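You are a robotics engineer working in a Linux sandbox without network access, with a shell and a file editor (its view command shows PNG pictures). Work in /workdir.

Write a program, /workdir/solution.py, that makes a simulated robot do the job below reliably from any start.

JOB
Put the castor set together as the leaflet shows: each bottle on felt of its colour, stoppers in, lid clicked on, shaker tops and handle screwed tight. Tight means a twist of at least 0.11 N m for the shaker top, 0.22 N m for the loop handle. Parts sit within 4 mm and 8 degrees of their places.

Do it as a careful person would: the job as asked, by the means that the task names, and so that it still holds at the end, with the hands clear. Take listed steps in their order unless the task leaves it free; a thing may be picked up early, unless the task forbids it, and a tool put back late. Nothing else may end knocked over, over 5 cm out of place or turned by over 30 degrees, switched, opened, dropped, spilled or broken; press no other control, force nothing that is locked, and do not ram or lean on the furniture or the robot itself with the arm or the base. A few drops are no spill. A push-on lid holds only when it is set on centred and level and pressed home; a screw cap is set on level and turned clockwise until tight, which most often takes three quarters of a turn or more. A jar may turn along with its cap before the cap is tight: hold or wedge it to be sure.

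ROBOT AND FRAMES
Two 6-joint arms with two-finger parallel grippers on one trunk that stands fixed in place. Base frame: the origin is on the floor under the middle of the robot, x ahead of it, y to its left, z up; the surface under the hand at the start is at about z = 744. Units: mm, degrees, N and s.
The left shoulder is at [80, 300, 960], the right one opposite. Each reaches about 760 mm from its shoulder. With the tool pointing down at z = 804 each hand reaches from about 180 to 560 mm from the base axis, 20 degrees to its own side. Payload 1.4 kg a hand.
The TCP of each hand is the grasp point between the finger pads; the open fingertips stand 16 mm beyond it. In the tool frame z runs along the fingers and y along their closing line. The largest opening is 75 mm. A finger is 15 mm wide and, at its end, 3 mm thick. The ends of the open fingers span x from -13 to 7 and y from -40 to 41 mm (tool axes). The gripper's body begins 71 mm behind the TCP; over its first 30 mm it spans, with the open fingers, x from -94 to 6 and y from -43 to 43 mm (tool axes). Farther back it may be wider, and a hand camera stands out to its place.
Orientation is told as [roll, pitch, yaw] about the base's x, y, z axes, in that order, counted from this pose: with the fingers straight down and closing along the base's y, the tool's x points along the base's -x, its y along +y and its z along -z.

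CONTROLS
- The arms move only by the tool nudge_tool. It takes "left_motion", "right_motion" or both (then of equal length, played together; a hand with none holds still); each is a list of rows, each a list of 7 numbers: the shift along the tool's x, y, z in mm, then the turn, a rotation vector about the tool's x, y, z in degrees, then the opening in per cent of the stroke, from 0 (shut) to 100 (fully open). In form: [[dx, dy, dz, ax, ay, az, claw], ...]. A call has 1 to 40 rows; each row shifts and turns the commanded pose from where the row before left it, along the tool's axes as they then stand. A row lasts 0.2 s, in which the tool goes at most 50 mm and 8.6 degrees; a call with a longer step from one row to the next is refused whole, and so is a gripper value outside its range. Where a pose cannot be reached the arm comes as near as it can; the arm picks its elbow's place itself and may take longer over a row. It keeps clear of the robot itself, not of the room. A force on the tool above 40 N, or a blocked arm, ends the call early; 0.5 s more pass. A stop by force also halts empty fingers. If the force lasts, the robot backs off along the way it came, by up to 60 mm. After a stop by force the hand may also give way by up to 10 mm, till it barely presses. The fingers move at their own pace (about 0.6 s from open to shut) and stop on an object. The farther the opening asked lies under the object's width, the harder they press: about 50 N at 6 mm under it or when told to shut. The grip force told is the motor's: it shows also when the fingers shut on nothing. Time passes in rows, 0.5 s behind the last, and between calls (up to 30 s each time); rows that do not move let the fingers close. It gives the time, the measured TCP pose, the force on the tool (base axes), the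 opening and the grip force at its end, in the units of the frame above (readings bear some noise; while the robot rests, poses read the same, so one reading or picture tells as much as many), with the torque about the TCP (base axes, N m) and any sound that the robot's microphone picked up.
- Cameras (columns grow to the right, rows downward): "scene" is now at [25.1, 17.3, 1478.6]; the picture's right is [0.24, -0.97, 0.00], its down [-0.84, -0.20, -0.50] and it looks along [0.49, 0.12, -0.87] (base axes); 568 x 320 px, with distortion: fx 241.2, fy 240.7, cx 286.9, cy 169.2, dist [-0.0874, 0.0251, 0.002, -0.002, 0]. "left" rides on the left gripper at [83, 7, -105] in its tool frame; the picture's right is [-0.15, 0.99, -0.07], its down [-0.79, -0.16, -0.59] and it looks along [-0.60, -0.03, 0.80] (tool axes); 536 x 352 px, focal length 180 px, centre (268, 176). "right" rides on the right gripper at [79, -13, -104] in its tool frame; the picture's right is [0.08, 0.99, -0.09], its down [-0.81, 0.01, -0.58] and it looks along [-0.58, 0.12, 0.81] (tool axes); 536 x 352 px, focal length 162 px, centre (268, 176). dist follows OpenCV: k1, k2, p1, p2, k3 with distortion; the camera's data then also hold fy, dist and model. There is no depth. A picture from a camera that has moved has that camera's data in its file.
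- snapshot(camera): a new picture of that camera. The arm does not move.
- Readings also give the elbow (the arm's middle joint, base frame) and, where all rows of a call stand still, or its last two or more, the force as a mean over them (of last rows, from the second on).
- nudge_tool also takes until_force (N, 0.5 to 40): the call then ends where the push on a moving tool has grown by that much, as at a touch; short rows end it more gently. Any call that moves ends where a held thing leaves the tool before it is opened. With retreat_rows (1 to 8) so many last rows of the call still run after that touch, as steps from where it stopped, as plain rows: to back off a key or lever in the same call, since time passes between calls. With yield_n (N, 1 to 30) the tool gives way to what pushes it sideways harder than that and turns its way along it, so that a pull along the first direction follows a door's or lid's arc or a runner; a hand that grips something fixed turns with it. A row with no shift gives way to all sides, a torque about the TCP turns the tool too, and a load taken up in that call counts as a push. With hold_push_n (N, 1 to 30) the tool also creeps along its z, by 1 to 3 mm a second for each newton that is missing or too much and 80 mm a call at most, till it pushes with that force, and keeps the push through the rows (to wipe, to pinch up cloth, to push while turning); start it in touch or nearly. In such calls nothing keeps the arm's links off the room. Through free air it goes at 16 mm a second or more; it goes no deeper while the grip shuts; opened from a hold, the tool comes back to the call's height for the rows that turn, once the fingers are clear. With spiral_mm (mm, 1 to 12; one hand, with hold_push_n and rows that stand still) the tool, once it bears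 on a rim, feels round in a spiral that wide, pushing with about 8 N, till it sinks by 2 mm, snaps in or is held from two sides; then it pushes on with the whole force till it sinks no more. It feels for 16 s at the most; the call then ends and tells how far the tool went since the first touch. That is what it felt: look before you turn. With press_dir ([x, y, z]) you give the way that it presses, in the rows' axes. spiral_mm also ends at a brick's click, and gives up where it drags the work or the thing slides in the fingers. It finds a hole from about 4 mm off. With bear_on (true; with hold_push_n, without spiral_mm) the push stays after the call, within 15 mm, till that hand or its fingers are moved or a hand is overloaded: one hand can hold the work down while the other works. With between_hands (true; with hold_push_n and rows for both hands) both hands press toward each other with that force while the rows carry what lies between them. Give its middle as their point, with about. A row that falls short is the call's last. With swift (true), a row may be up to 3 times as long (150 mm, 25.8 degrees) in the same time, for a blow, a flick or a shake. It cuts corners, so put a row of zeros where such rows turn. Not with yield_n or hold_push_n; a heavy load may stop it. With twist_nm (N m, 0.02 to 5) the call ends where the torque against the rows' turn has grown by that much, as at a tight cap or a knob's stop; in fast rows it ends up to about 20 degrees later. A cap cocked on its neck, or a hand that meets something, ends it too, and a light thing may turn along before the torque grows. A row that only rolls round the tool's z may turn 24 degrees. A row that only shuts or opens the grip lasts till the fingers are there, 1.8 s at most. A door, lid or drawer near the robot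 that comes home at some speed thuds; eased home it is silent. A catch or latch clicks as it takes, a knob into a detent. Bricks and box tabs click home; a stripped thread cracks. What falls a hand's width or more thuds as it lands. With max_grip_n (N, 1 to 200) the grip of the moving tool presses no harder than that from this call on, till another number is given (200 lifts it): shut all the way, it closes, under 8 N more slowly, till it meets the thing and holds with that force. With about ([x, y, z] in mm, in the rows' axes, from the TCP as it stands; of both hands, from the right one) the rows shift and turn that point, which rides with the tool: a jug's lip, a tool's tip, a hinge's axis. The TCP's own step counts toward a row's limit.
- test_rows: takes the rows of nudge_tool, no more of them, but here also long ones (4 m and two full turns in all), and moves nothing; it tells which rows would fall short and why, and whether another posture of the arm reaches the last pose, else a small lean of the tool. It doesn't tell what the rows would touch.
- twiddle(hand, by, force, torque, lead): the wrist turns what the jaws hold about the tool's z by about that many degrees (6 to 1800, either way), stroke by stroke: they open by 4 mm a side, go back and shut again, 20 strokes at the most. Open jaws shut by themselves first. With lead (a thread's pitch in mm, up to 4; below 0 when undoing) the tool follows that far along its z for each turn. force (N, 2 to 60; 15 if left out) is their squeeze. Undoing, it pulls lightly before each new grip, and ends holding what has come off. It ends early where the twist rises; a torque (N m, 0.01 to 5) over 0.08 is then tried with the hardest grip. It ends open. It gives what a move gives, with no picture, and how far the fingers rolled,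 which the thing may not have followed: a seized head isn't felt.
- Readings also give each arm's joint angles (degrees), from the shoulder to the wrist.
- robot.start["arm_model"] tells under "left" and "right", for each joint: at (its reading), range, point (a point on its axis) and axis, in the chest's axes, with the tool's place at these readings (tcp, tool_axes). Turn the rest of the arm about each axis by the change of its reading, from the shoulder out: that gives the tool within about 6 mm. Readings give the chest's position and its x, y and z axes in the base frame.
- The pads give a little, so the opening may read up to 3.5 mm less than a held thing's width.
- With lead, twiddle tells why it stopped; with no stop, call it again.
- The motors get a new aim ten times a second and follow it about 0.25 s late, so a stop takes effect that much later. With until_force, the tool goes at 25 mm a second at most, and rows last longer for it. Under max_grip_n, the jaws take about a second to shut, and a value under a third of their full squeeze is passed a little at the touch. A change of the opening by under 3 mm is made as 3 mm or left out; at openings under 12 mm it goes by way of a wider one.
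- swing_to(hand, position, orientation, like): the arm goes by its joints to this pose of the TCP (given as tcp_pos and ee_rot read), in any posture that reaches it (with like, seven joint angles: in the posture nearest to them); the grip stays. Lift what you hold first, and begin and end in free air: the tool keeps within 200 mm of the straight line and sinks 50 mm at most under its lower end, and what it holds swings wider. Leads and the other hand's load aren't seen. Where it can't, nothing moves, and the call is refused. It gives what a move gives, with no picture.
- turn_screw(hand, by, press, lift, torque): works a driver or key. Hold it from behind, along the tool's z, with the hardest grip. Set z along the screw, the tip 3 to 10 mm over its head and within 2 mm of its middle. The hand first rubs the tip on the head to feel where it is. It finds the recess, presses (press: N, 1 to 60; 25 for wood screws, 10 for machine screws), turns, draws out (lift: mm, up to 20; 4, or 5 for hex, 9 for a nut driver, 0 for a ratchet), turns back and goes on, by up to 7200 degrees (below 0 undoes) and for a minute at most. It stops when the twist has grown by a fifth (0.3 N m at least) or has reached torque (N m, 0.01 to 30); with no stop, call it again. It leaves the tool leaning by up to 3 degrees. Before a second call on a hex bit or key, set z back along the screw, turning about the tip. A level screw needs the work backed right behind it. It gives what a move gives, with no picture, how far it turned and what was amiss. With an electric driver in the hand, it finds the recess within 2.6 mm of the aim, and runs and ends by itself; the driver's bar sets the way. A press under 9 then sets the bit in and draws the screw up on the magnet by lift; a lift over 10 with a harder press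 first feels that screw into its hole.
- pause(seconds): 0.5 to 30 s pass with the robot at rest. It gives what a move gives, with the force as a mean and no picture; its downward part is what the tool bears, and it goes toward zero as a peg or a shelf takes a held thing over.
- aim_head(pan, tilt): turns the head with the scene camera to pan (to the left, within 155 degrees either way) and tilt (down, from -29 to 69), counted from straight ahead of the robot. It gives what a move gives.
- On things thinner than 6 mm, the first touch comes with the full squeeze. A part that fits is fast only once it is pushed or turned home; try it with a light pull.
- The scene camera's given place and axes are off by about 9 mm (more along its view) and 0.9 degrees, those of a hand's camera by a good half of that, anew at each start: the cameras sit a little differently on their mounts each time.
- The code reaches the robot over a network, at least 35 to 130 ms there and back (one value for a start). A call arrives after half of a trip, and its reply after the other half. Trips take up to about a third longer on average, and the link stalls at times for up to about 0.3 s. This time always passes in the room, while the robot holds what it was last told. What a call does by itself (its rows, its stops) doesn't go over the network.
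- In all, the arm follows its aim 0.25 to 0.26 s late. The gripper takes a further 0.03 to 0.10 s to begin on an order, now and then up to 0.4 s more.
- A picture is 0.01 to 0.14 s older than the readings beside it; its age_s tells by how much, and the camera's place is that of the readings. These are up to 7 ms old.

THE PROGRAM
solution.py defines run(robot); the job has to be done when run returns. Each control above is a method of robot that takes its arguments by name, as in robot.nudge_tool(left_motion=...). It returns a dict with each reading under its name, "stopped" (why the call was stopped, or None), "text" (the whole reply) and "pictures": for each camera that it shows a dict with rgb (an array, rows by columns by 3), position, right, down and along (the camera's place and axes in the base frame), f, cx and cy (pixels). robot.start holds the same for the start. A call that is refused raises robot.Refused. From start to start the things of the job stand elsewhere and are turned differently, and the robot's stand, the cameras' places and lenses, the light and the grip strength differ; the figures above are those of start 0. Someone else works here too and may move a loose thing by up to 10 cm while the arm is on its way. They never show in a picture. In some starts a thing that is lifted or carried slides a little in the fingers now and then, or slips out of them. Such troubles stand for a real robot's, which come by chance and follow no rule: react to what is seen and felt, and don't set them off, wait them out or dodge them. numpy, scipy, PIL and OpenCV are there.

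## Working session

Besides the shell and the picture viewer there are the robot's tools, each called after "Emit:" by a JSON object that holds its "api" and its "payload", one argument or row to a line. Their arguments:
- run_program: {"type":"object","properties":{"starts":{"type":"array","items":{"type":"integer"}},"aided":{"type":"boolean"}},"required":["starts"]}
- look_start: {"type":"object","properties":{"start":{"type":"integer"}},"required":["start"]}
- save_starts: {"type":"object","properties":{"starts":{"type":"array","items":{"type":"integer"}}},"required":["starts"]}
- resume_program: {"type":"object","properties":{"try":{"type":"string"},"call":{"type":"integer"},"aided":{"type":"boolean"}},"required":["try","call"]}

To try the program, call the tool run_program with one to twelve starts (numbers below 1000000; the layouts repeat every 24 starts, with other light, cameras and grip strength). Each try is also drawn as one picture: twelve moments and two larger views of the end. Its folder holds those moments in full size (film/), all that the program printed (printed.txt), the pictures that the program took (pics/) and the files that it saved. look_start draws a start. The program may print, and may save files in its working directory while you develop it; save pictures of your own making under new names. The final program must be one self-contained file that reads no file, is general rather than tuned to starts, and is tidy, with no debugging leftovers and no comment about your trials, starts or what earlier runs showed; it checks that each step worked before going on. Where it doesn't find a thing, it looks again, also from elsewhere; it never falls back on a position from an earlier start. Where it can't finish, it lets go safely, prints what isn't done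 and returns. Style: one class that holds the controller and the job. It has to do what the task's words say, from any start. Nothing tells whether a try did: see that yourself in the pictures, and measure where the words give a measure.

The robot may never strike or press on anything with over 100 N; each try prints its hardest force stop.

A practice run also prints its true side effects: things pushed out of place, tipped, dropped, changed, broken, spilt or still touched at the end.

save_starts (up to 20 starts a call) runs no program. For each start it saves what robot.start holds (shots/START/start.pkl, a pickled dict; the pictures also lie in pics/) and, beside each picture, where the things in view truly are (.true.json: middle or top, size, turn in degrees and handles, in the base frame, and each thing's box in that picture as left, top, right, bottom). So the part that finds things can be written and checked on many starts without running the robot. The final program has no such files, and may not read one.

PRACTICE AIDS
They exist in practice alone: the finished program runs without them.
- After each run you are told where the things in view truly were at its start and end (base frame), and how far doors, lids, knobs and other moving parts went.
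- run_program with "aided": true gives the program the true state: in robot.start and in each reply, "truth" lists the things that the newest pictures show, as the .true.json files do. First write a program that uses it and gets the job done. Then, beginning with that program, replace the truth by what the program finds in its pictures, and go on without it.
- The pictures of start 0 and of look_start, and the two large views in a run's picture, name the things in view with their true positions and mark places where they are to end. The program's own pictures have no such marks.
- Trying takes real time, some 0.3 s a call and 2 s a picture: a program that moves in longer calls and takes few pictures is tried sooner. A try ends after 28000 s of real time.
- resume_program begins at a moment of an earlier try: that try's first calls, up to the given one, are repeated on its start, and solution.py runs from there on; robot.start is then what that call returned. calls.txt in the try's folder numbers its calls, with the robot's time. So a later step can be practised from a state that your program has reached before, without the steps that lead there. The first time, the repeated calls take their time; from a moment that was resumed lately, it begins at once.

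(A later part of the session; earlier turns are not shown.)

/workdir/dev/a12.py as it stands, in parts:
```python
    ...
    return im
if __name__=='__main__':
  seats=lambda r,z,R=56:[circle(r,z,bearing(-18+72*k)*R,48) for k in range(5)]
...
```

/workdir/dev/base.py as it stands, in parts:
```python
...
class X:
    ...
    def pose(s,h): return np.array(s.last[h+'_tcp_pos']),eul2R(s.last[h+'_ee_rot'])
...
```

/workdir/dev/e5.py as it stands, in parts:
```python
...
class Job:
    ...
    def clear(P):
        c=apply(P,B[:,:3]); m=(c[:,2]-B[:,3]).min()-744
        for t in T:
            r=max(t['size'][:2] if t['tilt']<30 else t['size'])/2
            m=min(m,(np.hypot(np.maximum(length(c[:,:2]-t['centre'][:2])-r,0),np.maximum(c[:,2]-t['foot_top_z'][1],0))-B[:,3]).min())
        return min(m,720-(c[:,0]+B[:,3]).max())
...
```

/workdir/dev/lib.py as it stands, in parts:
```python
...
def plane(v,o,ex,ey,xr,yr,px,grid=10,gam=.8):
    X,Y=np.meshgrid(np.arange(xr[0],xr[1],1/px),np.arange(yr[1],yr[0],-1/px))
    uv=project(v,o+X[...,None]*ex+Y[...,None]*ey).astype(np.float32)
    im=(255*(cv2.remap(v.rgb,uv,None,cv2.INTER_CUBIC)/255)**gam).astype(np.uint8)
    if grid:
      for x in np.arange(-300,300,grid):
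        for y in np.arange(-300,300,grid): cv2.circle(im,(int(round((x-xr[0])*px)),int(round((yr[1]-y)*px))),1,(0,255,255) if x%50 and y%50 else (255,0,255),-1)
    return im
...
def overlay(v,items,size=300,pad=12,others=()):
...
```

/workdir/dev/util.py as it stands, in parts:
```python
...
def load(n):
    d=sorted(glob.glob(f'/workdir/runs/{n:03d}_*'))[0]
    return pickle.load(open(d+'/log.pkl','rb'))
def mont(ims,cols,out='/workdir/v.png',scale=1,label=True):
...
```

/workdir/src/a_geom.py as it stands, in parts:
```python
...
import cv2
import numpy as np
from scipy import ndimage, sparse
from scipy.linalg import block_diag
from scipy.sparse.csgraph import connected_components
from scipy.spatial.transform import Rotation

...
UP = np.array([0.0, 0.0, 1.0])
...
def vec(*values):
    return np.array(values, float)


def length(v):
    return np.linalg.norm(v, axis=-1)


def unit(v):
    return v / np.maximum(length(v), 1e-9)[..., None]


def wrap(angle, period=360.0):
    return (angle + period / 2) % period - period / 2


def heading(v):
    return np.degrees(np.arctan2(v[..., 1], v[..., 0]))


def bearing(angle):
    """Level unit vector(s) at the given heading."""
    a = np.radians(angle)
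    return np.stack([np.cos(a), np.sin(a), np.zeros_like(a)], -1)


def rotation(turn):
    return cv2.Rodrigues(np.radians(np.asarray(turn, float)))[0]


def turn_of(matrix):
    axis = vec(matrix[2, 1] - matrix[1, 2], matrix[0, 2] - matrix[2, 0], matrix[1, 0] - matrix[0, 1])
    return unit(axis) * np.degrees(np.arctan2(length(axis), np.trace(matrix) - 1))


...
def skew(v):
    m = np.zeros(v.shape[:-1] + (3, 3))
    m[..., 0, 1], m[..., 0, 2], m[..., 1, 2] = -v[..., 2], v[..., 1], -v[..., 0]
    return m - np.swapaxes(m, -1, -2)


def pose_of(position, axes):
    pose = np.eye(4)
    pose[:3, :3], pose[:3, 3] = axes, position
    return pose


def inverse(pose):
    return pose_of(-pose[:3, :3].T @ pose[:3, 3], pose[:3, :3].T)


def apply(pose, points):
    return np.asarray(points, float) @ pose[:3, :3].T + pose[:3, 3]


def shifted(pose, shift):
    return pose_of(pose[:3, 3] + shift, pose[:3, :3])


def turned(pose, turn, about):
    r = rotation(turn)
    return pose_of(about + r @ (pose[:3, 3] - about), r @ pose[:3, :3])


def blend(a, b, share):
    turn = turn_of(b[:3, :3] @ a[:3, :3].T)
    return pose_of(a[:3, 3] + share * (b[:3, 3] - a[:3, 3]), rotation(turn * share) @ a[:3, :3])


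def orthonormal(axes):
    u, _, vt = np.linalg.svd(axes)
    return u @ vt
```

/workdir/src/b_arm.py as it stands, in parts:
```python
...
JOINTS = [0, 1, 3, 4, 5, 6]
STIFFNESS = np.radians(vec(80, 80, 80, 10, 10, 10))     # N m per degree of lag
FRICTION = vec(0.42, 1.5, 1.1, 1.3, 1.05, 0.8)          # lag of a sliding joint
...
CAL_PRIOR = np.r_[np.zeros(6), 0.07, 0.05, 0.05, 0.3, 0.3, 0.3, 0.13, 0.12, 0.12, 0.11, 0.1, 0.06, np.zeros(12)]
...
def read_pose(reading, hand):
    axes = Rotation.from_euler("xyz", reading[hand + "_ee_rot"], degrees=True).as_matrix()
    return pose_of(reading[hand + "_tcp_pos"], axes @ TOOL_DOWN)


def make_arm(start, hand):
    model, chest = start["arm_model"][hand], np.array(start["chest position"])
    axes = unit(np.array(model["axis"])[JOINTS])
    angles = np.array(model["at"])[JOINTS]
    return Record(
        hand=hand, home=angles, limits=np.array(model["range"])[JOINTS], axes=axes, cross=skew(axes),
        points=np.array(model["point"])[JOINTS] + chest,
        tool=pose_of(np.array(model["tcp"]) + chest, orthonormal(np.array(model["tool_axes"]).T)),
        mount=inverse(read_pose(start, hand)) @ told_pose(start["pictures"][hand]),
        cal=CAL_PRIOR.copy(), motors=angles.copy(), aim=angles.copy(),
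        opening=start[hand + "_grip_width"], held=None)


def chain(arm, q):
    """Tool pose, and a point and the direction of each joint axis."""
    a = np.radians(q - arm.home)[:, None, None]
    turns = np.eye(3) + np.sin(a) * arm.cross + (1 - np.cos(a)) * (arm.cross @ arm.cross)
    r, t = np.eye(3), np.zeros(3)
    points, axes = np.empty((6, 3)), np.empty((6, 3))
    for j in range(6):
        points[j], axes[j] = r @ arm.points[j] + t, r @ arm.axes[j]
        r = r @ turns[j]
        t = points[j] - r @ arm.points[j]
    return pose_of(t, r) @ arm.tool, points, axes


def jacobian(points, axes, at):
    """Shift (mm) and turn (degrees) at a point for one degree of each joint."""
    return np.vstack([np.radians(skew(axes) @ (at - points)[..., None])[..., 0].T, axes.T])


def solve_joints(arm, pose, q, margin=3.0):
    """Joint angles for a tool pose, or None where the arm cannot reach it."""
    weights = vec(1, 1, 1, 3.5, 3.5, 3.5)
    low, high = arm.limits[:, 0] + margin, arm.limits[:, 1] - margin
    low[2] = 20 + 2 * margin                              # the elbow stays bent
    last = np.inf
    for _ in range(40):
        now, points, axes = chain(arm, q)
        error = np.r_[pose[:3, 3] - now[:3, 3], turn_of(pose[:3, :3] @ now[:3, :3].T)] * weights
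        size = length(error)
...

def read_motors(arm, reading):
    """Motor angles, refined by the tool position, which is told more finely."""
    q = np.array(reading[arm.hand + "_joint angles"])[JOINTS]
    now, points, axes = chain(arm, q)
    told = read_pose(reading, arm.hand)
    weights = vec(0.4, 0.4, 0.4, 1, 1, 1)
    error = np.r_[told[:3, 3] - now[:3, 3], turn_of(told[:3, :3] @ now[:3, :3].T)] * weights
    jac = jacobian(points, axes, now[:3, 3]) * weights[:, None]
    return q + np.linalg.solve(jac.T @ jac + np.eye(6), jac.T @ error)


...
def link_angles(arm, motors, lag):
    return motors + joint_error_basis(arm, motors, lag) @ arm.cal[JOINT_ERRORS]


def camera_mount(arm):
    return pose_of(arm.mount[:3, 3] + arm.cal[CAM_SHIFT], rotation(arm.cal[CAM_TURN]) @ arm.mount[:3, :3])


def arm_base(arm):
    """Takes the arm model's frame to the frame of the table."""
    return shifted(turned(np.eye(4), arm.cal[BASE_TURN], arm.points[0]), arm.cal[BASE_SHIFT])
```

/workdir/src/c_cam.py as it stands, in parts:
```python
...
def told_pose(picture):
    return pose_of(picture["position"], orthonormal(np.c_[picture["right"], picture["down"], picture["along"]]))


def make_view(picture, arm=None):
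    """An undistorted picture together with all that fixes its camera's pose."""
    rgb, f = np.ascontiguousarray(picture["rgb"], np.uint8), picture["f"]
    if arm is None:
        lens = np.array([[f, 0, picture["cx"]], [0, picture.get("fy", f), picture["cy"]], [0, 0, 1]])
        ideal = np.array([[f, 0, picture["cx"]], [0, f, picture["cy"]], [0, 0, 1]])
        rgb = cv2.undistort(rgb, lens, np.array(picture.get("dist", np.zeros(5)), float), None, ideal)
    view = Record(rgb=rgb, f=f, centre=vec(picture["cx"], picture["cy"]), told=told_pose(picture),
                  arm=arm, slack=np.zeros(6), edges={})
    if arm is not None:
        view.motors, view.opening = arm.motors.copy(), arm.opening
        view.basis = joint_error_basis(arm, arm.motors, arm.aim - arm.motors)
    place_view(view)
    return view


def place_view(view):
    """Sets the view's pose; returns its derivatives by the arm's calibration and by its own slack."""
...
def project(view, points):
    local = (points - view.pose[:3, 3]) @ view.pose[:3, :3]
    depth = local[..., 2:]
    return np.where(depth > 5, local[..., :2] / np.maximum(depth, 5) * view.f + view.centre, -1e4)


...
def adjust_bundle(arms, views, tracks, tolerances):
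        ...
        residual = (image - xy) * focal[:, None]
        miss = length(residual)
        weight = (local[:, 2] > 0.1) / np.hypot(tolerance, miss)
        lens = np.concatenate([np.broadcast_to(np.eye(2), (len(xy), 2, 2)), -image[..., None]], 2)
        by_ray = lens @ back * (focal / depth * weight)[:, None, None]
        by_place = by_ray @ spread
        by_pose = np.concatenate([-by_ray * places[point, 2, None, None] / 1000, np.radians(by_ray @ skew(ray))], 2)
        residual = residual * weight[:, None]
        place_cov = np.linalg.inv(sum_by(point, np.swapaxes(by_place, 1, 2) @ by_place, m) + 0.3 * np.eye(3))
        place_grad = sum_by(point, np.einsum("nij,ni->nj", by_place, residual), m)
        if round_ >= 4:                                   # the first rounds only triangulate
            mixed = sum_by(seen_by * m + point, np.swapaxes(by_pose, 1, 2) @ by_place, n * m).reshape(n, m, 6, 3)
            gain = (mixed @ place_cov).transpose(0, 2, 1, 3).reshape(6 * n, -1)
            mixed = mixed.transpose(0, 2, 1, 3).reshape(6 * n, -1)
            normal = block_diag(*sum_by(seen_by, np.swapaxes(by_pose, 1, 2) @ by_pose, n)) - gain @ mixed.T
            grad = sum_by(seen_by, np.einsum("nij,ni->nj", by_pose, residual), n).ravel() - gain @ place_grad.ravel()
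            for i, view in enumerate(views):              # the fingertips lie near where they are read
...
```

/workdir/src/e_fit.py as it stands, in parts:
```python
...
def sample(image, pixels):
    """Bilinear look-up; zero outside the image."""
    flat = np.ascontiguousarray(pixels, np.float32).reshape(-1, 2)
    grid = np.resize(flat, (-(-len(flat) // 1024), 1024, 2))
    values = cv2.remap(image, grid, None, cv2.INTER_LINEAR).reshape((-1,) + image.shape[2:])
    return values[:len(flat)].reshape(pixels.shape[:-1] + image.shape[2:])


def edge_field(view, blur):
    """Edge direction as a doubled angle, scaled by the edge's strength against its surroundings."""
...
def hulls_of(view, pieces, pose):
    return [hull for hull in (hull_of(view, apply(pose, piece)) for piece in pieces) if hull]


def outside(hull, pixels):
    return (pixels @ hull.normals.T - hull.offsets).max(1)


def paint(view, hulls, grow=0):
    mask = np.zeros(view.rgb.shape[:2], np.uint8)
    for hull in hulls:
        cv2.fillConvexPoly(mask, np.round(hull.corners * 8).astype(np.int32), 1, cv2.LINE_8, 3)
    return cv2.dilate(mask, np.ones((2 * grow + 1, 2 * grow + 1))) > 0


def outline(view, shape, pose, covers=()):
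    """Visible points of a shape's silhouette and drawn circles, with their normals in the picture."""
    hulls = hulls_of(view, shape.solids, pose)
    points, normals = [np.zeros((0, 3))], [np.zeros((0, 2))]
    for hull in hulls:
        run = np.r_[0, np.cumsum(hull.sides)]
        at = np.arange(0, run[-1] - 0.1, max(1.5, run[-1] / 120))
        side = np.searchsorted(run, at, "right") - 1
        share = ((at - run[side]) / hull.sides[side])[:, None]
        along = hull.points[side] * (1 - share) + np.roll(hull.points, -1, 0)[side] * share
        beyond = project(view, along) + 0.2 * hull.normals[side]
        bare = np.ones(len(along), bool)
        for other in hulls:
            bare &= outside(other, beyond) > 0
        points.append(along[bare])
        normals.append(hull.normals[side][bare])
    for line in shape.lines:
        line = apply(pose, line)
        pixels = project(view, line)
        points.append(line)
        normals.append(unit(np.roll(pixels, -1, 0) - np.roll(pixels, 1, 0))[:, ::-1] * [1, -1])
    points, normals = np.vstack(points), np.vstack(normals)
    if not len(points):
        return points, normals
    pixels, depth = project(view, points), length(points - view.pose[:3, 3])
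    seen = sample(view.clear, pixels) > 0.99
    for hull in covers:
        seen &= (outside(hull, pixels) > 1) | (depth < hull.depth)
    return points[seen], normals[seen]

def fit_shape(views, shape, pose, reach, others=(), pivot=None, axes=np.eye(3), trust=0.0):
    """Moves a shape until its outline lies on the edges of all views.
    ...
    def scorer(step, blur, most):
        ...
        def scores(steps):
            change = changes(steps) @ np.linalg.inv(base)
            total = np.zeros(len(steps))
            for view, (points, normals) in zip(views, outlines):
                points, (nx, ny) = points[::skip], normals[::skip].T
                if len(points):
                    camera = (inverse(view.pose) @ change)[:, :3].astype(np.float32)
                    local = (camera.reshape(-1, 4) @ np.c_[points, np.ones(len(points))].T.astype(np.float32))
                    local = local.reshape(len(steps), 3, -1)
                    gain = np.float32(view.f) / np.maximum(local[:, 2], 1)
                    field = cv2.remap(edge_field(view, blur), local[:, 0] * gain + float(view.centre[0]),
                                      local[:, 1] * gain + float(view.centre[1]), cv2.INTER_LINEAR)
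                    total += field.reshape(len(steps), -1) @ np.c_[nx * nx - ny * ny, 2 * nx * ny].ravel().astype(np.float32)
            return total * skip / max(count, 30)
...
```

View /workdir/v2.png

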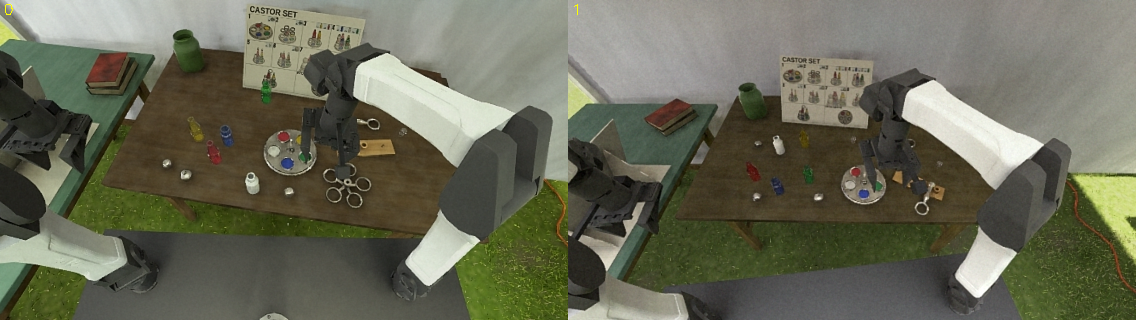

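```bash
cd /workdir/dev && export OPENBLAS_NUM_THREADS=1 && cat > a14.py <<'E'
from lib import *
arms,V,T=pickle.load(open('v10b.pkl','rb'))
R=arms['right'];ims=[]
for k,v in enumerate([v for v in V if v.tag=='hand']):
    m,aim,op=v.state['right'];P=arm_base(R)@chain(R,link_angles(R,m,aim-m))[0];c=apply(inverse(P),v.pose[:3,3]);print(k,op,c)
    if k in (0,1,2,3,4,5,6): ims.append(plane(v,apply(P,[-20,0,0]),P[:3,0 if abs(c[1])>abs(c[0]) else 1],-P[:3,2],(-130,130),(-30,190),1.5,0,.5))
mont(ims,4)
C=[v for v in V if v.tag=='claw'];print([v.opening for v in C])
mont([(255*(cv2.rotate(v.rgb,cv2.ROTATE_180)[120:]/255)**.5).astype(np.uint8) for v in [C[i] for i in (0,6,8,9)]+[v for v in V if v.tag=='hand'][:1]],3,'/workdir/v2.png')
a=cv2.imread('/workdir/v.png');b=cv2.imread('/workdir/v2.png');cv2.imwrite('/workdir/v.png',np.vstack([a,b[:,:a.shape[1]]]))
for a in arms.values(): print(camera_mount(a))
E
python3 a14.py
```

```text
0 75.0 [ -57.89  330.77 -110.82]
1 75.0 [-330.87  -54.88 -116.73]
2 75.0 [ 288.48  167.33 -118.09]
3 0.0 [ 288.8   167.01 -117.64]
4 74.4 [-298.73  -58.92  177.64]
5 29.8 [-298.52  -59.4   178.12]
6 0.0 [ -56.47  330.93 -113.17]
7 10.8 [ -55.86  330.74 -112.24]
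8 22.9 [ -56.49  330.97 -112.45]
9 36.9 [ -54.26  330.76 -113.16]
10 52.1 [ -55.06  330.74 -112.16]
[75.0, 75.0, 75.0, 0.0, 74.4, 29.8, 0.0, 10.8, 22.9, 36.9, 52.1]
[[  -0.15   -0.78   -0.6    83.86]
 [   0.99   -0.16   -0.03    5.97]
 [  -0.07   -0.6     0.8  -103.25]
 [   0.      0.      0.      1.  ]]
[[  0.08  -0.81  -0.57  75.98]
 [  0.99   0.01   0.12 -10.44]
 [ -0.09  -0.58   0.81 -99.81]
 [  0.     0.     0.     1.  ]]
```

View /workdir/v.png

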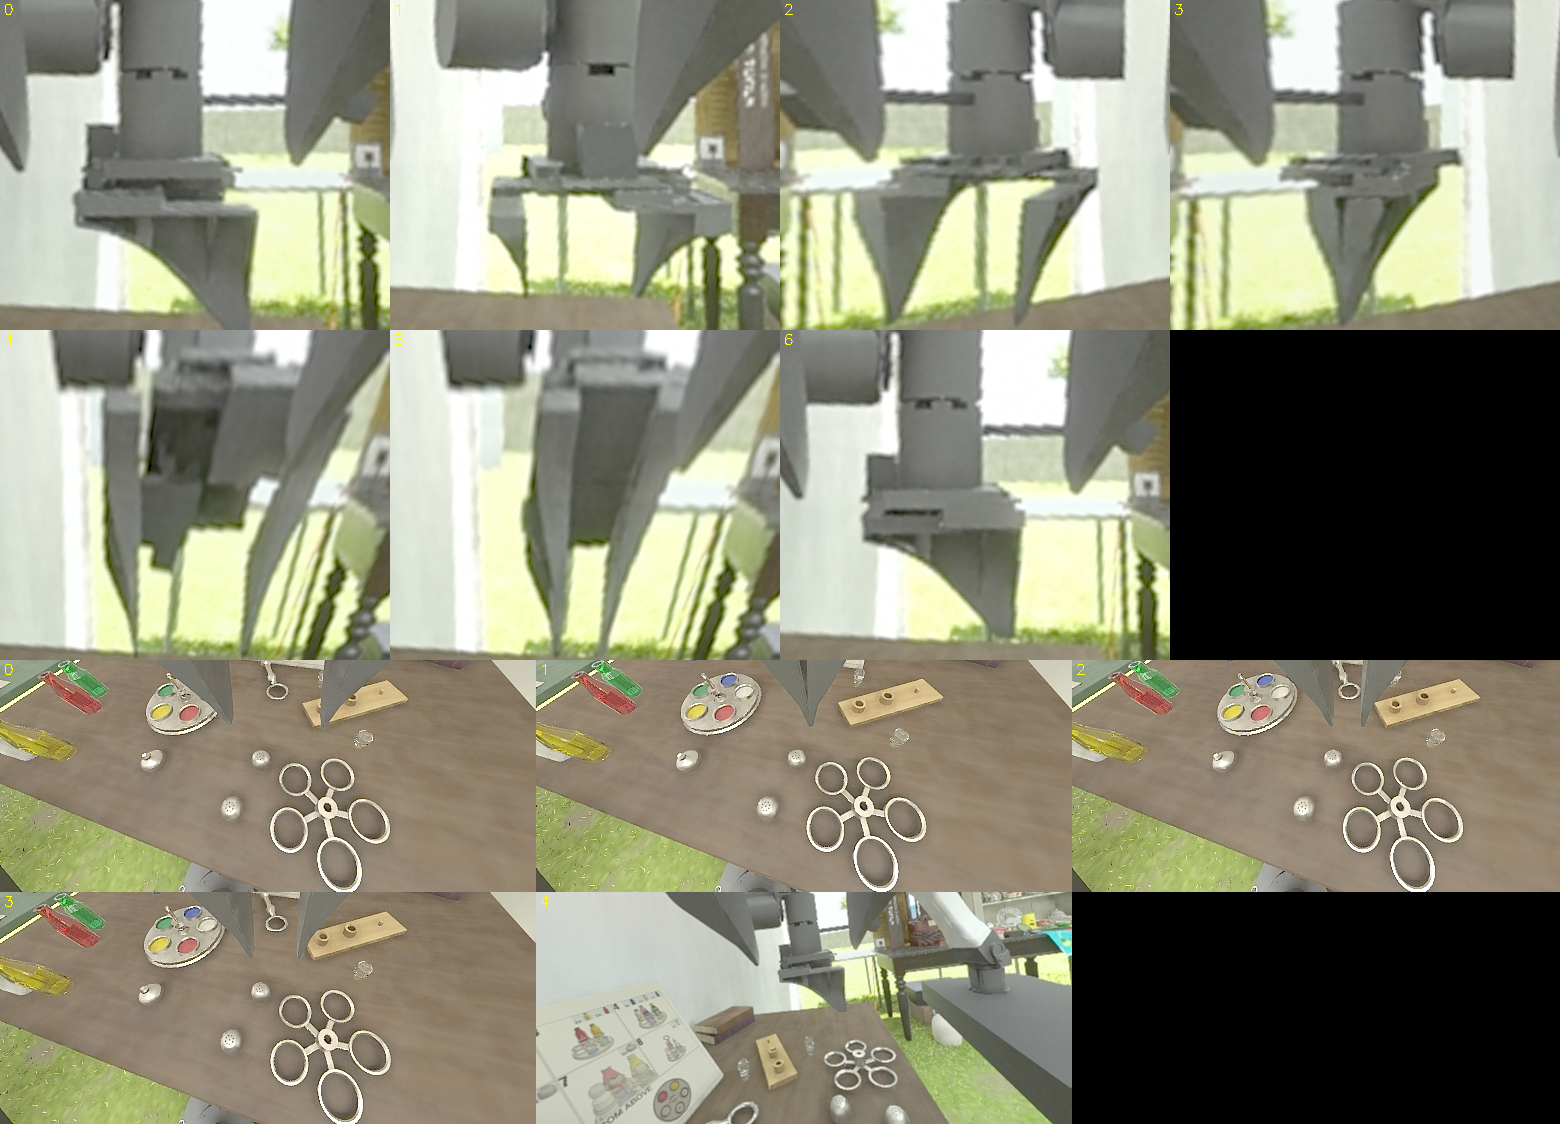

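```bash
cd /workdir && export OPENBLAS_NUM_THREADS=1 && python3 - <<'E'
import re
g=open('src/a_geom.py').read()
g=g.replace('''def rotation(turn):
    return cv2.Rodrigues(np.radians(np.asarray(turn, float)))[0]
''','''def rotation(turn):
    turn = np.radians(np.asarray(turn, float))
    angle, cross = length(turn)[..., None, None], skew(unit(turn))
    return np.eye(3) + np.sin(angle) * cross + (1 - np.cos(angle)) * (cross @ cross)
''')
g=g.replace('''    pose = np.eye(4)
    pose[:3, :3], pose[:3, 3] = axes, position
    return pose
''','''    pose = np.zeros(np.broadcast_shapes(np.shape(position)[:-1], np.shape(axes)[:-2]) + (4, 4))
    pose[..., :3, :3], pose[..., :3, 3], pose[..., 3, 3] = axes, position, 1
    return pose
''').replace('def pose_of(position, axes):','def pose_of(position, axes=np.eye(3)):')
g=g.replace('''def inverse(pose):
    return pose_of(-pose[:3, :3].T @ pose[:3, 3], pose[:3, :3].T)


''','').replace('import numpy as np\n','import numpy as np\nfrom numpy.linalg import inv as inverse\n')
g=g.replace('''    return np.asarray(points, float) @ pose[:3, :3].T + pose[:3, 3]
''','''    """One pose applied to many points, or many poses to one point."""
    points = np.asarray(points, float)
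    return (points @ pose[:3, :3].T if pose.ndim == 2 else pose[..., :3, :3] @ points) + pose[..., :3, 3]
''')
g=g.replace('pose_of(pose[:3, 3] + shift, pose[:3, :3])','pose_of(shift) @ pose')
g=g.replace('pose_of(about + r @ (pose[:3, 3] - about), r @ pose[:3, :3])','pose_of(about - r @ about, r) @ pose')
g=g.replace('''    turn = turn_of(b[:3, :3] @ a[:3, :3].T)
''','''    turn, share = turn_of(b[:3, :3] @ inverse(a[:3, :3])), np.asarray(share)[..., None]
''')
g=g.replace('from scipy.spatial.transform','from scipy.spatial import ConvexHull, cKDTree\nfrom scipy.spatial.transform')
open('src/a_geom.py','w').write(g)
b=open('src/b_arm.py').read()
i,j=b.index('def make_arm'),b.index('def read_motors')
b=b[:i]+'''def make_arm(start, hand):
    model, chest = start["arm_model"][hand], np.array(start["chest position"])
    angles = np.array(model["at"])[JOINTS]
    arm = Record(
        hand=hand, reference=angles, limits=np.array(model["range"], float)[JOINTS],
        axes=unit(np.array(model["axis"])[JOINTS]), points=np.array(model["point"])[JOINTS] + chest,
        tool=pose_of(np.array(model["tcp"]) + chest, orthonormal(np.array(model["tool_axes"]).T)),
        mount=inverse(read_pose(start, hand)) @ told_pose(start["pictures"][hand]), cal=CAL_PRIOR.copy(),
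        motors=angles.copy(), aim=angles.copy(), way=np.zeros(6), load=np.zeros(6),
        opening=start[hand + "_grip_width"], claw=FULL_OPENING, held=None)
    arm.command = arm.tool
    arm.tool, arm.points, arm.axes = chain(arm, STRAIGHT_AHEAD)
    arm.reference = STRAIGHT_AHEAD
    arm.limits[2, 0] = 24                                 # the elbow stays bent
    return arm


def chain(arm, q):
    """Tool pose, and a point and the direction of each joint axis."""
    turns = rotation((q - arm.reference)[..., None] * arm.axes)
    r, t, points, axes = np.broadcast_to(np.eye(3), q.shape[:-1] + (3, 3)), np.zeros(3), [], []
    for j in range(6):
        points.append(r @ arm.points[j] + t)
        axes.append(r @ arm.axes[j])
        r = r @ turns[..., j, :, :]
        t = points[j] - r @ arm.points[j]
    return pose_of(t, r) @ arm.tool, np.stack(points, -2), np.stack(axes, -2)


def jacobian(points, axes, at):
    """Shift (mm) and turn (degrees) at a point for one degree of each joint."""
    return np.vstack([np.radians(skew(axes) @ (at - points)[..., None])[..., 0].T, axes.T])


def solve_joints(arm, poses, margin=3.0):
    """Link angles for true tool poses; NaN where a motor would come within the margin of its stop."""
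    motion = inverse(arm_base(arm)) @ poses @ inverse(arm.tool)
    centre = vec(*arm.points[4, :2], arm.points[5, 2])
    wrist = apply(motion, centre) - arm.points[0]
    axes = rotation(-heading(wrist)[..., None] * UP) @ motion[..., :3, :3]
    pitch = np.arctan2(-axes[..., 2, 0], axes[..., 0, 0])
    yaw, roll = np.arcsin(np.clip(axes[..., 1, 0], -1, 1)), np.arctan2(axes[..., 1, 2], axes[..., 1, 1])
    # In the arm's upright plane, as complex numbers: outwards and down.
    shoulder, upper, fore, last = np.diff(np.vstack([arm.points[:4], centre]) @ [1, 0, -1j])
    span = length(wrist[..., :2]) - 1j * wrist[..., 2] - shoulder - last * np.exp(1j * pitch)
    cosine = (abs(span) ** 2 - abs(upper) ** 2 - abs(fore) ** 2) / (2 * abs(upper * fore))
    elbow = np.arccos(np.clip(cosine, -1, 1)) - np.angle(fore / upper)
    lean = np.angle(span / (upper + fore * np.exp(1j * elbow)))
    q = np.stack([-np.radians(heading(wrist)), lean, elbow, pitch - lean - elbow, yaw, roll], -1)
    q = STRAIGHT_AHEAD + wrap(np.degrees(q))
    room = np.minimum(q - arm.cal[:6] - arm.limits[:, 0], arm.limits[:, 1] - q + arm.cal[:6])
    return np.where(room.min(-1, keepdims=True) > margin, q, np.nan)


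'''+b[j:]
b=b.replace('STIFFNESS = ','STRAIGHT_AHEAD = vec(0, 0, 90, 0, 90, 0)\nFULL_OPENING = 75.0\nSTIFFNESS = ',1)
b=b.rstrip()+'''


def finger_thickness(z):
    return np.interp(z, [-57, 16], [24, 3])


def finger_back(z):
    return np.interp(z, [-56, -49, -32, 16], [-93, -68, -42, -8])


def hand_pieces(opening):
    """Convex pieces of the fingers and the gripper's body, in the tool's frame."""
    fingers = [np.array([(x, side * (opening / 2 + y), z) for z in levels
                         for x in (7, finger_back(z)) for y in (0, finger_thickness(z))])
               for side in (1, -1) for levels in ((16, -32), (-32, -57, -72))]
    return fingers + [np.array(list(itertools.product((7, -94), (-50, 50), (-68, -130))), float)]


def hand_balls(arm, opening):
    """Balls (x, y, z, radius) in the tool's frame that cover the hand and its camera."""
    balls = [(x, y, -86, 24) for x in (-75, -45, -12) for y in (-34, 0, 34)] + [(-44, 0, -115, 34), (-44, 0, -165, 45)]
    camera = apply(camera_mount(arm), [0, 0, -12])
    balls += [(*camera, 24)] + [(*at, 10) for at in np.linspace([0, 0, -122], camera, 5)]
    for z in (14.5, 9, 3, -4, -13, -24, -37, -52, -63):
        r = finger_thickness(z) / 2
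        for x in np.linspace(7 - r, finger_back(z) + r, int((7 - finger_back(z)) / (r + 4)) + 1):
            balls += [(x, side * (opening / 2 + r), z, r) for side in (1, -1)]
    return np.array(balls)


'''
open('src/b_arm.py','w').write(b)
f=open('src/e_fit.py').read()
i,j=f.index('    for line in shape.lines'),f.index('    points, normals = np.vstack(points)')
f=f[:i]+'''    for wire in shape.wires:
        wire = apply(pose, wire)
        pixels = project(view, wire)
        across = unit(np.gradient(pixels.mean(1), axis=0))[:, ::-1] * [1, -1]
        for side in (1, -1)[:wire.shape[1]]:
            along = wire[np.arange(len(wire)), (side * (pixels * across[:, None]).sum(2)).argmax(1)]
            bare = np.ones(len(along), bool)
            for hull in hulls if wire.shape[1] > 1 else ():
                bare &= (outside(hull, project(view, along)) > 0) | (length(along - view.pose[:3, 3]) < hull.depth)
            points.append(along[bare])
            normals.append(across[bare])
'''+f[j:]
f=f.replace('np.linalg.inv(base)','inverse(base)').replace("silhouette and drawn circles","silhouette and wires")
open('src/e_fit.py','w').write(f)
c=open('src/c_cam.py').read()
c=c.replace('''    place_view(view)
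    return view
''','''    place_view(view)
    hand = hulls_of(view, hand_pieces(arm.opening), view.tool) if arm else []
    view.clear = (~paint(view, hand, 3)).astype(np.float32)
    return view
''').replace('np.linalg.inv(','inverse(')
open('src/c_cam.py','w').write(c)
E
cat > src/d_shapes.py <<'E'
# ---------------------------------------------------------------- the parts' shapes
# A shape has convex pieces, which fill its space; its outline is drawn from solids and wires.

SEATS = {name: 55 * bearing(72.0 * i) for i, name in enumerate(("yellow", "red", "white", "blue", "green"))}


def circle(radius, z, centre=(0, 0, 0), count=24):
    return bearing(np.arange(count) * 360 / count) * radius + UP * z + centre


def hoop(section, centre=(0, 0, 0), count=48):
    """A round wire whose cross-section has the given (radius, height) corners."""
    return np.stack([circle(r, z, centre, count) for r, z in section], 1)


def hoop_pieces(wire):
    return [np.vstack([wire[i - 4], wire[i]]) for i in range(0, len(wire), 4)]


def lathe(profile, centre=(0, 0, 0)):
    """Convex pieces of a turned body; the profile lists (radius, height) from the foot up."""
    return [np.vstack([circle(*low, centre), circle(*high, centre)]) for low, high in zip(profile, profile[1:])]


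def box(*spans):
    return np.array(list(itertools.product(*spans)), float)


def skin_of(pieces, spacing=3.0):
    """Points that cover the surface of convex pieces."""
    points = []
    for piece in pieces:
        for corners in piece[ConvexHull(piece, qhull_options="QJ").simplices]:
            n = int(length(corners - np.roll(corners, 1, 0)).max() / spacing) + 1
            a, b = np.triu_indices(n + 1)
            points.append(np.c_[a, b - a, n - b] @ corners / n)
    return thinned(np.vstack(points), spacing)


def thinned(points, spacing):
    return points[np.unique(np.floor(points / spacing) @ [1, 1e3, 1e6], return_index=True)[1]]


def make_shape(profile, wires=(), more=(), solids=None):
    pieces = lathe(profile) + list(more)
    skin = skin_of(pieces)
    return Record(pieces=pieces, solids=lathe(profile) if solids is None else solids, wires=list(wires), skin=skin,
                  profile=np.array(profile, float), height=skin[:, 2].max(), radius=length(skin[:, :2]).max())


def frame_shape():
    rings = [hoop([(20.3, 0), (20.3, 7.2), (24.2, 8.7), (24.2, 0)], seat) for seat in SEATS.values()]
    tops = [ring[:, 1:3] for ring in rings]
    spokes = [np.linspace(seat * 0.26, seat * 0.55, 8)[:, None] + np.cross(UP, unit(seat)) * [[3.2], [-3.2]] + UP * 7
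              for seat in SEATS.values()]
    return make_shape([(13.5, 0), (13.5, 8), (11.7, 16), (12, 27.3)], tops + spokes + [hoop([(4.5, 26)], count=16),
                      hoop([(12, 27)], count=24)], [piece for ring in rings for piece in hoop_pieces(ring)])


def stand_shape():
    column = [(14, 15), (7, 26), (10, 34), (8, 39), (12, 43), (12, 45), (3.8, 45.1), (3.8, 83)]
    plate = [(90, 0), (90, 7), (85, 15)]
    felts = [hoop([(19.5, 20.7)], seat) for seat in SEATS.values()]
    rims = [lathe([(23.5, 15), (22, 23)], seat)[0] for seat in SEATS.values()]
    shape = make_shape(column, felts + [hoop(plate[1:], count=96)], lathe(plate) + rims, lathe(column)[-3:])
    return shape


def handle_shape():
    section = circle(4, 0, count=8)[:, :2] + [22, 0]
    loop = hoop(section)[..., [0, 2, 1]] + UP * 112
    return make_shape([(11, 0), (11, 6), (7, 14), (6, 42), (11, 54), (11, 64), (6, 78), (5, 88)], [loop],
                      hoop_pieces(loop))


SHAPES = {
    "stand": stand_shape(),
    "frame": frame_shape(),
    "bottle": make_shape([(19, 0), (19, 58), (10.3, 86), (10.3, 104)], [hoop([(6.5, 104)])]),
    "shaker": make_shape([(19, 0), (19, 60), (12, 72), (12, 90)], [hoop([(8.5, 90)])]),
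    "jar": make_shape([(19, 0), (19, 60), (15, 65), (15, 82)], [hoop([(12, 82)])]),
    "stopper": make_shape([(5.5, 0), (6, 15), (9.5, 16), (9.5, 19), (7, 22), (11, 30), (10, 37), (4, 44)]),
    "top": make_shape([(16, 0), (16, 12), (14.5, 17), (11, 21), (6, 23)]),
    "lid": make_shape([(19, 0), (19, 10), (16, 16), (9, 20), (3, 22), (6, 27), (2, 33)]),
    "handle": handle_shape(),
}


E
cd dev && cat > a15.py <<'E'
import time;t0=time.time()
from lib import *
print('load',time.time()-t0,{k:len(v.skin) for k,v in SHAPES.items()})
arms,V,T=pickle.load(open('v10b.pkl','rb'));s=194/180
for a in arms.values():
    if hasattr(a,'home'):
        a.reference=a.home;a.tool,a.points,a.axes=chain(a,STRAIGHT_AHEAD);a.reference=STRAIGHT_AHEAD;del a.home
for v in V:
    if v.arm: v.clear=(~paint(v,hulls_of(v,hand_pieces(v.opening),v.tool),3)).astype(np.float32)
pickle.dump((arms,V,T),open('v10b.pkl','wb'))
a=arms['left'];q=np.array([v.motors for v in V if v.arm is a]);print(np.nanmax(np.abs(solve_joints(a,arm_base(a)@chain(a,q)[0])-q),0))
ims=[]
for v in [v for v in V if v.tag=='claw'][::4]+[V[3]]:
    v.clear[:]=1;ims.append(overlay(v,[(Record(solids=hand_pieces(v.opening)[0:3:2],wires=[]),v.tool)]))
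V=[v for v in V if v.arm and v.tag not in('hand','claw')]
o=vec(619,-1,755);vs=[v for v in V if length(v.pose[:3,3]-o)<300]
R=np.c_[bearing(-53),np.cross(bearing(-143),bearing(-53)),bearing(-143)]
f=fit_shape(vs,SHAPES['handle'],pose_of(o-R[:,2]*74,R*s),[8,8,8,12,12,12],pivot=o);print(f.step,f.score,len(vs));H=f.pose
vs.sort(key=lambda v:-np.ptp(project(v,apply(H,[[0,0,0],[0,0,138]])),axis=0).max()*(sample(v.clear,project(v,apply(H,[[0,0,0],[0,0,138]]))).min()>.5))
ims+=[overlay(v,[(SHAPES['handle'],f.pose)]) for v in vs[:4]]
o=vec(485,175,744);vs=[v for v in V if length(v.pose[:3,3]-o)<300]
f=fit_shape(vs,SHAPES['stand'],pose_of(o,rotation(UP*159)*s),[4,4,4,2,2,4,3]);print(f.step,f.score)
ims+=[overlay(v,[(SHAPES['stand'],f.pose)]) for v in vs if v.tag=='castor stand'][:2]
o=vec(377,-186,744);vs=[v for v in V if length(v.pose[:3,3]-o)<300]
f=fit_shape(vs,SHAPES['frame'],pose_of(o,rotation(UP*-8)*s),[8,8,4,2,2,4,3]);print(f.step,f.score)
ims+=[overlay(v,[(SHAPES['frame'],f.pose)]) for v in vs if v.tag=='bottle frame'][:2]
mont(ims,4);pickle.dump(H,open('H.pkl','wb'))
E
python3 a15.py
```

```text
load 0.6491453647613525 {'stand': 10914, 'frame': 2017, 'bottle': 1788, 'shaker': 1664, 'jar': 1636, 'stopper': 414, 'top': 547, 'lid': 663, 'handle': 1263}
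[0.01 0.01 0.03 0.02 0.01 0.01]
[-0.92 -0.14 -0.69  0.67 -0.58 -0.69  0.  ] 0.3139092658802065 7
[-0.36  0.76  0.37  0.13 -0.39  0.44 -0.1 ] 0.5269160636973567
[-1.38  5.35 -0.31  0.15 -0.05 -0.21  0.08] 0.5511542868071623
```

View /workdir/v.png

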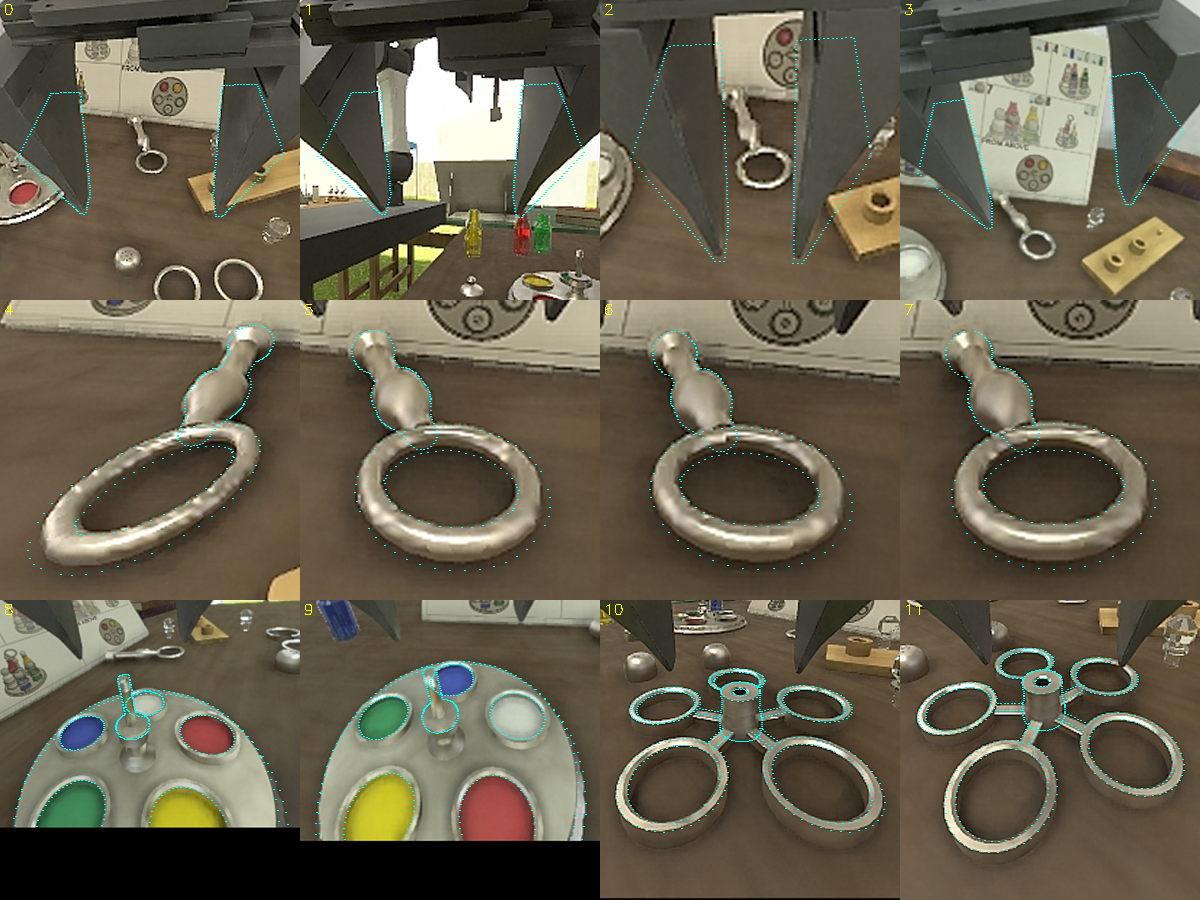

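```bash
cd /workdir/dev && export OPENBLAS_NUM_THREADS=1 && cat > a16.py <<'E'
from lib import *
arms,V,T=pickle.load(open('v10b.pkl','rb'));s=194/180;H=pickle.load(open('H.pkl','rb'))
V=[v for v in V if v.arm and v.tag not in('hand','claw')]
def silmap(items,rr,zr,px=6,step=.25,prof=None):
    R,Z=np.meshgrid(np.arange(*rr,step),np.arange(zr[1],zr[0],-step));M=[]
    for sl in np.radians(np.arange(-45,76,15)):   # normal elevation
        tot=np.zeros(R.shape);cnt=np.zeros(R.shape)+3
        for v,P in items:
            c=apply(inverse(P),v.pose[:3,3]);D=length(c[:2]);E=edge_field(v,.7)
            cs=(R+np.tan(sl)*(Z-c[2]))/D;ok=abs(cs)<1;a=np.degrees(np.arccos(np.clip(cs,-1,1)))
            for sg in (1,-1):
                b=heading(c)+sg*a;p=R[...,None]*bearing(b)+Z[...,None]*UP;u=project(v,apply(P,p));t=unit(project(v,apply(P,p+bearing(b+90)*.1))-u)
                f=sample(E,u);w=ok*sample(v.clear,u);tot+=-w*(f[...,0]*(t[...,0]**2-t[...,1]**2)+f[...,1]*2*t[...,0]*t[...,1]);cnt+=w
        M.append(tot/cnt)
    m=np.max(M,0)
    im=cv2.applyColorMap(np.clip(m/m.max()*255,0,255).astype(np.uint8),cv2.COLORMAP_INFERNO)[...,::-1]
    im=cv2.resize(im,None,fx=px*step,fy=px*step).copy()
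    for x in range(0,200,5):
        for z in range(-10,200,5): cv2.circle(im,(int((x-rr[0])*px),int((zr[1]-z)*px)),1,(0,255,255) if x%10 or z%10 else (0,255,0),-1)
    for z in range(0,200,10): cv2.putText(im,str(z),(im.shape[1]-24,int((zr[1]-z)*px)+4),0,.35,(255,255,255))
    if prof is not None: cv2.polylines(im,[np.int32(np.c_[(prof[:,0]-rr[0])*px,(zr[1]-prof[:,1])*px])],False,(0,200,255))
    return im
if __name__=='__main__':
  ims=[]
  for k,names in dict(bottle=('red','yel'),shaker=('whi','green p'),jar=('blue',),stopper=('glass',),top=('shaker',),lid=('must',)).items():
    it=[]
    for t in T:
        if t['name'].startswith(names):
            o=vec(*t['centre'][:2],744);vs=[v for v in V if length(v.pose[:3,3]-o-UP*SHAPES[k].height/2)<270 and sample(v.clear,project(v,o[None]+UP*30))[0]>.5]
            f=fit_shape(vs,SHAPES[k],pose_of(o,np.eye(3)*s),[3,3,0]);it+=[(v,f.pose) for v in vs]
    ims.append(silmap(it,(0,28),(-4,int(SHAPES[k].height)+5),7 if SHAPES[k].height>50 else 8,prof=SHAPES[k].profile));print(k,len(it))
  o=vec(619,-1,755);vs=[v for v in V if length(v.pose[:3,3]-o)<400]
  best=None
  for R_,r_ in itertools.product((21,21.5,22,22.5),(3.5,4,4.5)):
    sh=Record(solids=[],wires=[hoop(circle(r_,0,count=8)[:,:2]+[R_,0])[...,[0,2,1]]+UP*112])
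    f=fit_shape(vs,sh,H,[6,6,6,8,8,0],pivot=apply(H,[0,0,112]));print(R_,r_,f.step,round(f.score,3),apply(f.pose,[0,0,112]),f.pose[:3,2]/s)
  f2=fit_shape(vs,Record(solids=SHAPES['handle'].solids,wires=[]),H,[3,3,3,3,3,3],pivot=o);print(f2.step,f2.pose[:3,3],f2.pose[:3,2]/s)
  ims.append(silmap([(v,f2.pose) for v in vs],(0,28),(-8,100),7,prof=SHAPES['handle'].profile))
  mont(ims,7)
E
time python3 a16.py
```

```text
bottle 17
shaker 15
jar 3
stopper 21
top 21
lid 10
21 3.5 [ 1.08  0.59  0.51  1.12 -3.22  0.    0.  ] 0.473 [581.52 -28.2  754.12] [-0.8  -0.59 -0.07]
21 4 [ 1.39  0.23 -0.32  2.05 -3.06  0.    0.  ] 0.388 [581.84 -28.56 753.28] [-0.8  -0.59 -0.08]
21 4.5 [ 2.39  1.5   3.27  0.81 -2.57  0.    0.  ] 0.324 [582.84 -27.29 756.88] [-0.8  -0.59 -0.06]
21.5 3.5 [ 1.64  0.67  0.12  1.04 -1.9   0.    0.  ] 0.497 [582.09 -28.13 753.73] [-0.8  -0.59 -0.05]
21.5 4 [ 1.64  0.21 -0.45  1.56 -1.73  0.    0.  ] 0.401 [582.08 -28.58 753.15] [-0.8  -0.59 -0.06]
21.5 4.5 [ 2.37  1.63  3.35  0.5  -1.43  0.    0.  ] 0.326 [582.82 -27.16 756.95] [-0.81 -0.59 -0.04]
22 3.5 [ 1.93  0.77 -0.04  0.45 -0.7   0.    0.  ] 0.493 [582.37 -28.02 753.57] [-0.81 -0.59 -0.03]
22 4 [ 1.73  0.32 -0.61  0.74 -0.9   0.    0.  ] 0.401 [582.17 -28.47 752.99] [-0.81 -0.59 -0.04]
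22 4.5 [ 2.27 -0.14  0.89  4.11 -7.73  0.    0.  ] 0.338 [582.72 -28.93 754.5 ] [-0.79 -0.59 -0.17]
22.5 3.5 [1.66 0.62 0.2  0.17 0.7  0.   0.  ] 0.462 [582.1  -28.17 753.81] [-0.81 -0.59 -0.01]
22.5 4 [ 1.76  0.23 -0.58 -0.03 -0.13  0.    0.  ] 0.387 [582.2  -28.56 753.02] [-0.81 -0.59 -0.02]
22.5 4.5 [ 1.6   0.64  1.16  3.47 -7.08  0.    0.  ] 0.342 [582.04 -28.15 754.77] [-0.8  -0.59 -0.15]
[-1.34 -1.23 -0.68 10.21  1.09  1.31  0.  ] [675.44  42.1  761.51] [-0.79 -0.6  -0.11]
real	0m18.157s
user	0m17.858s
sys	0m0.304s
```

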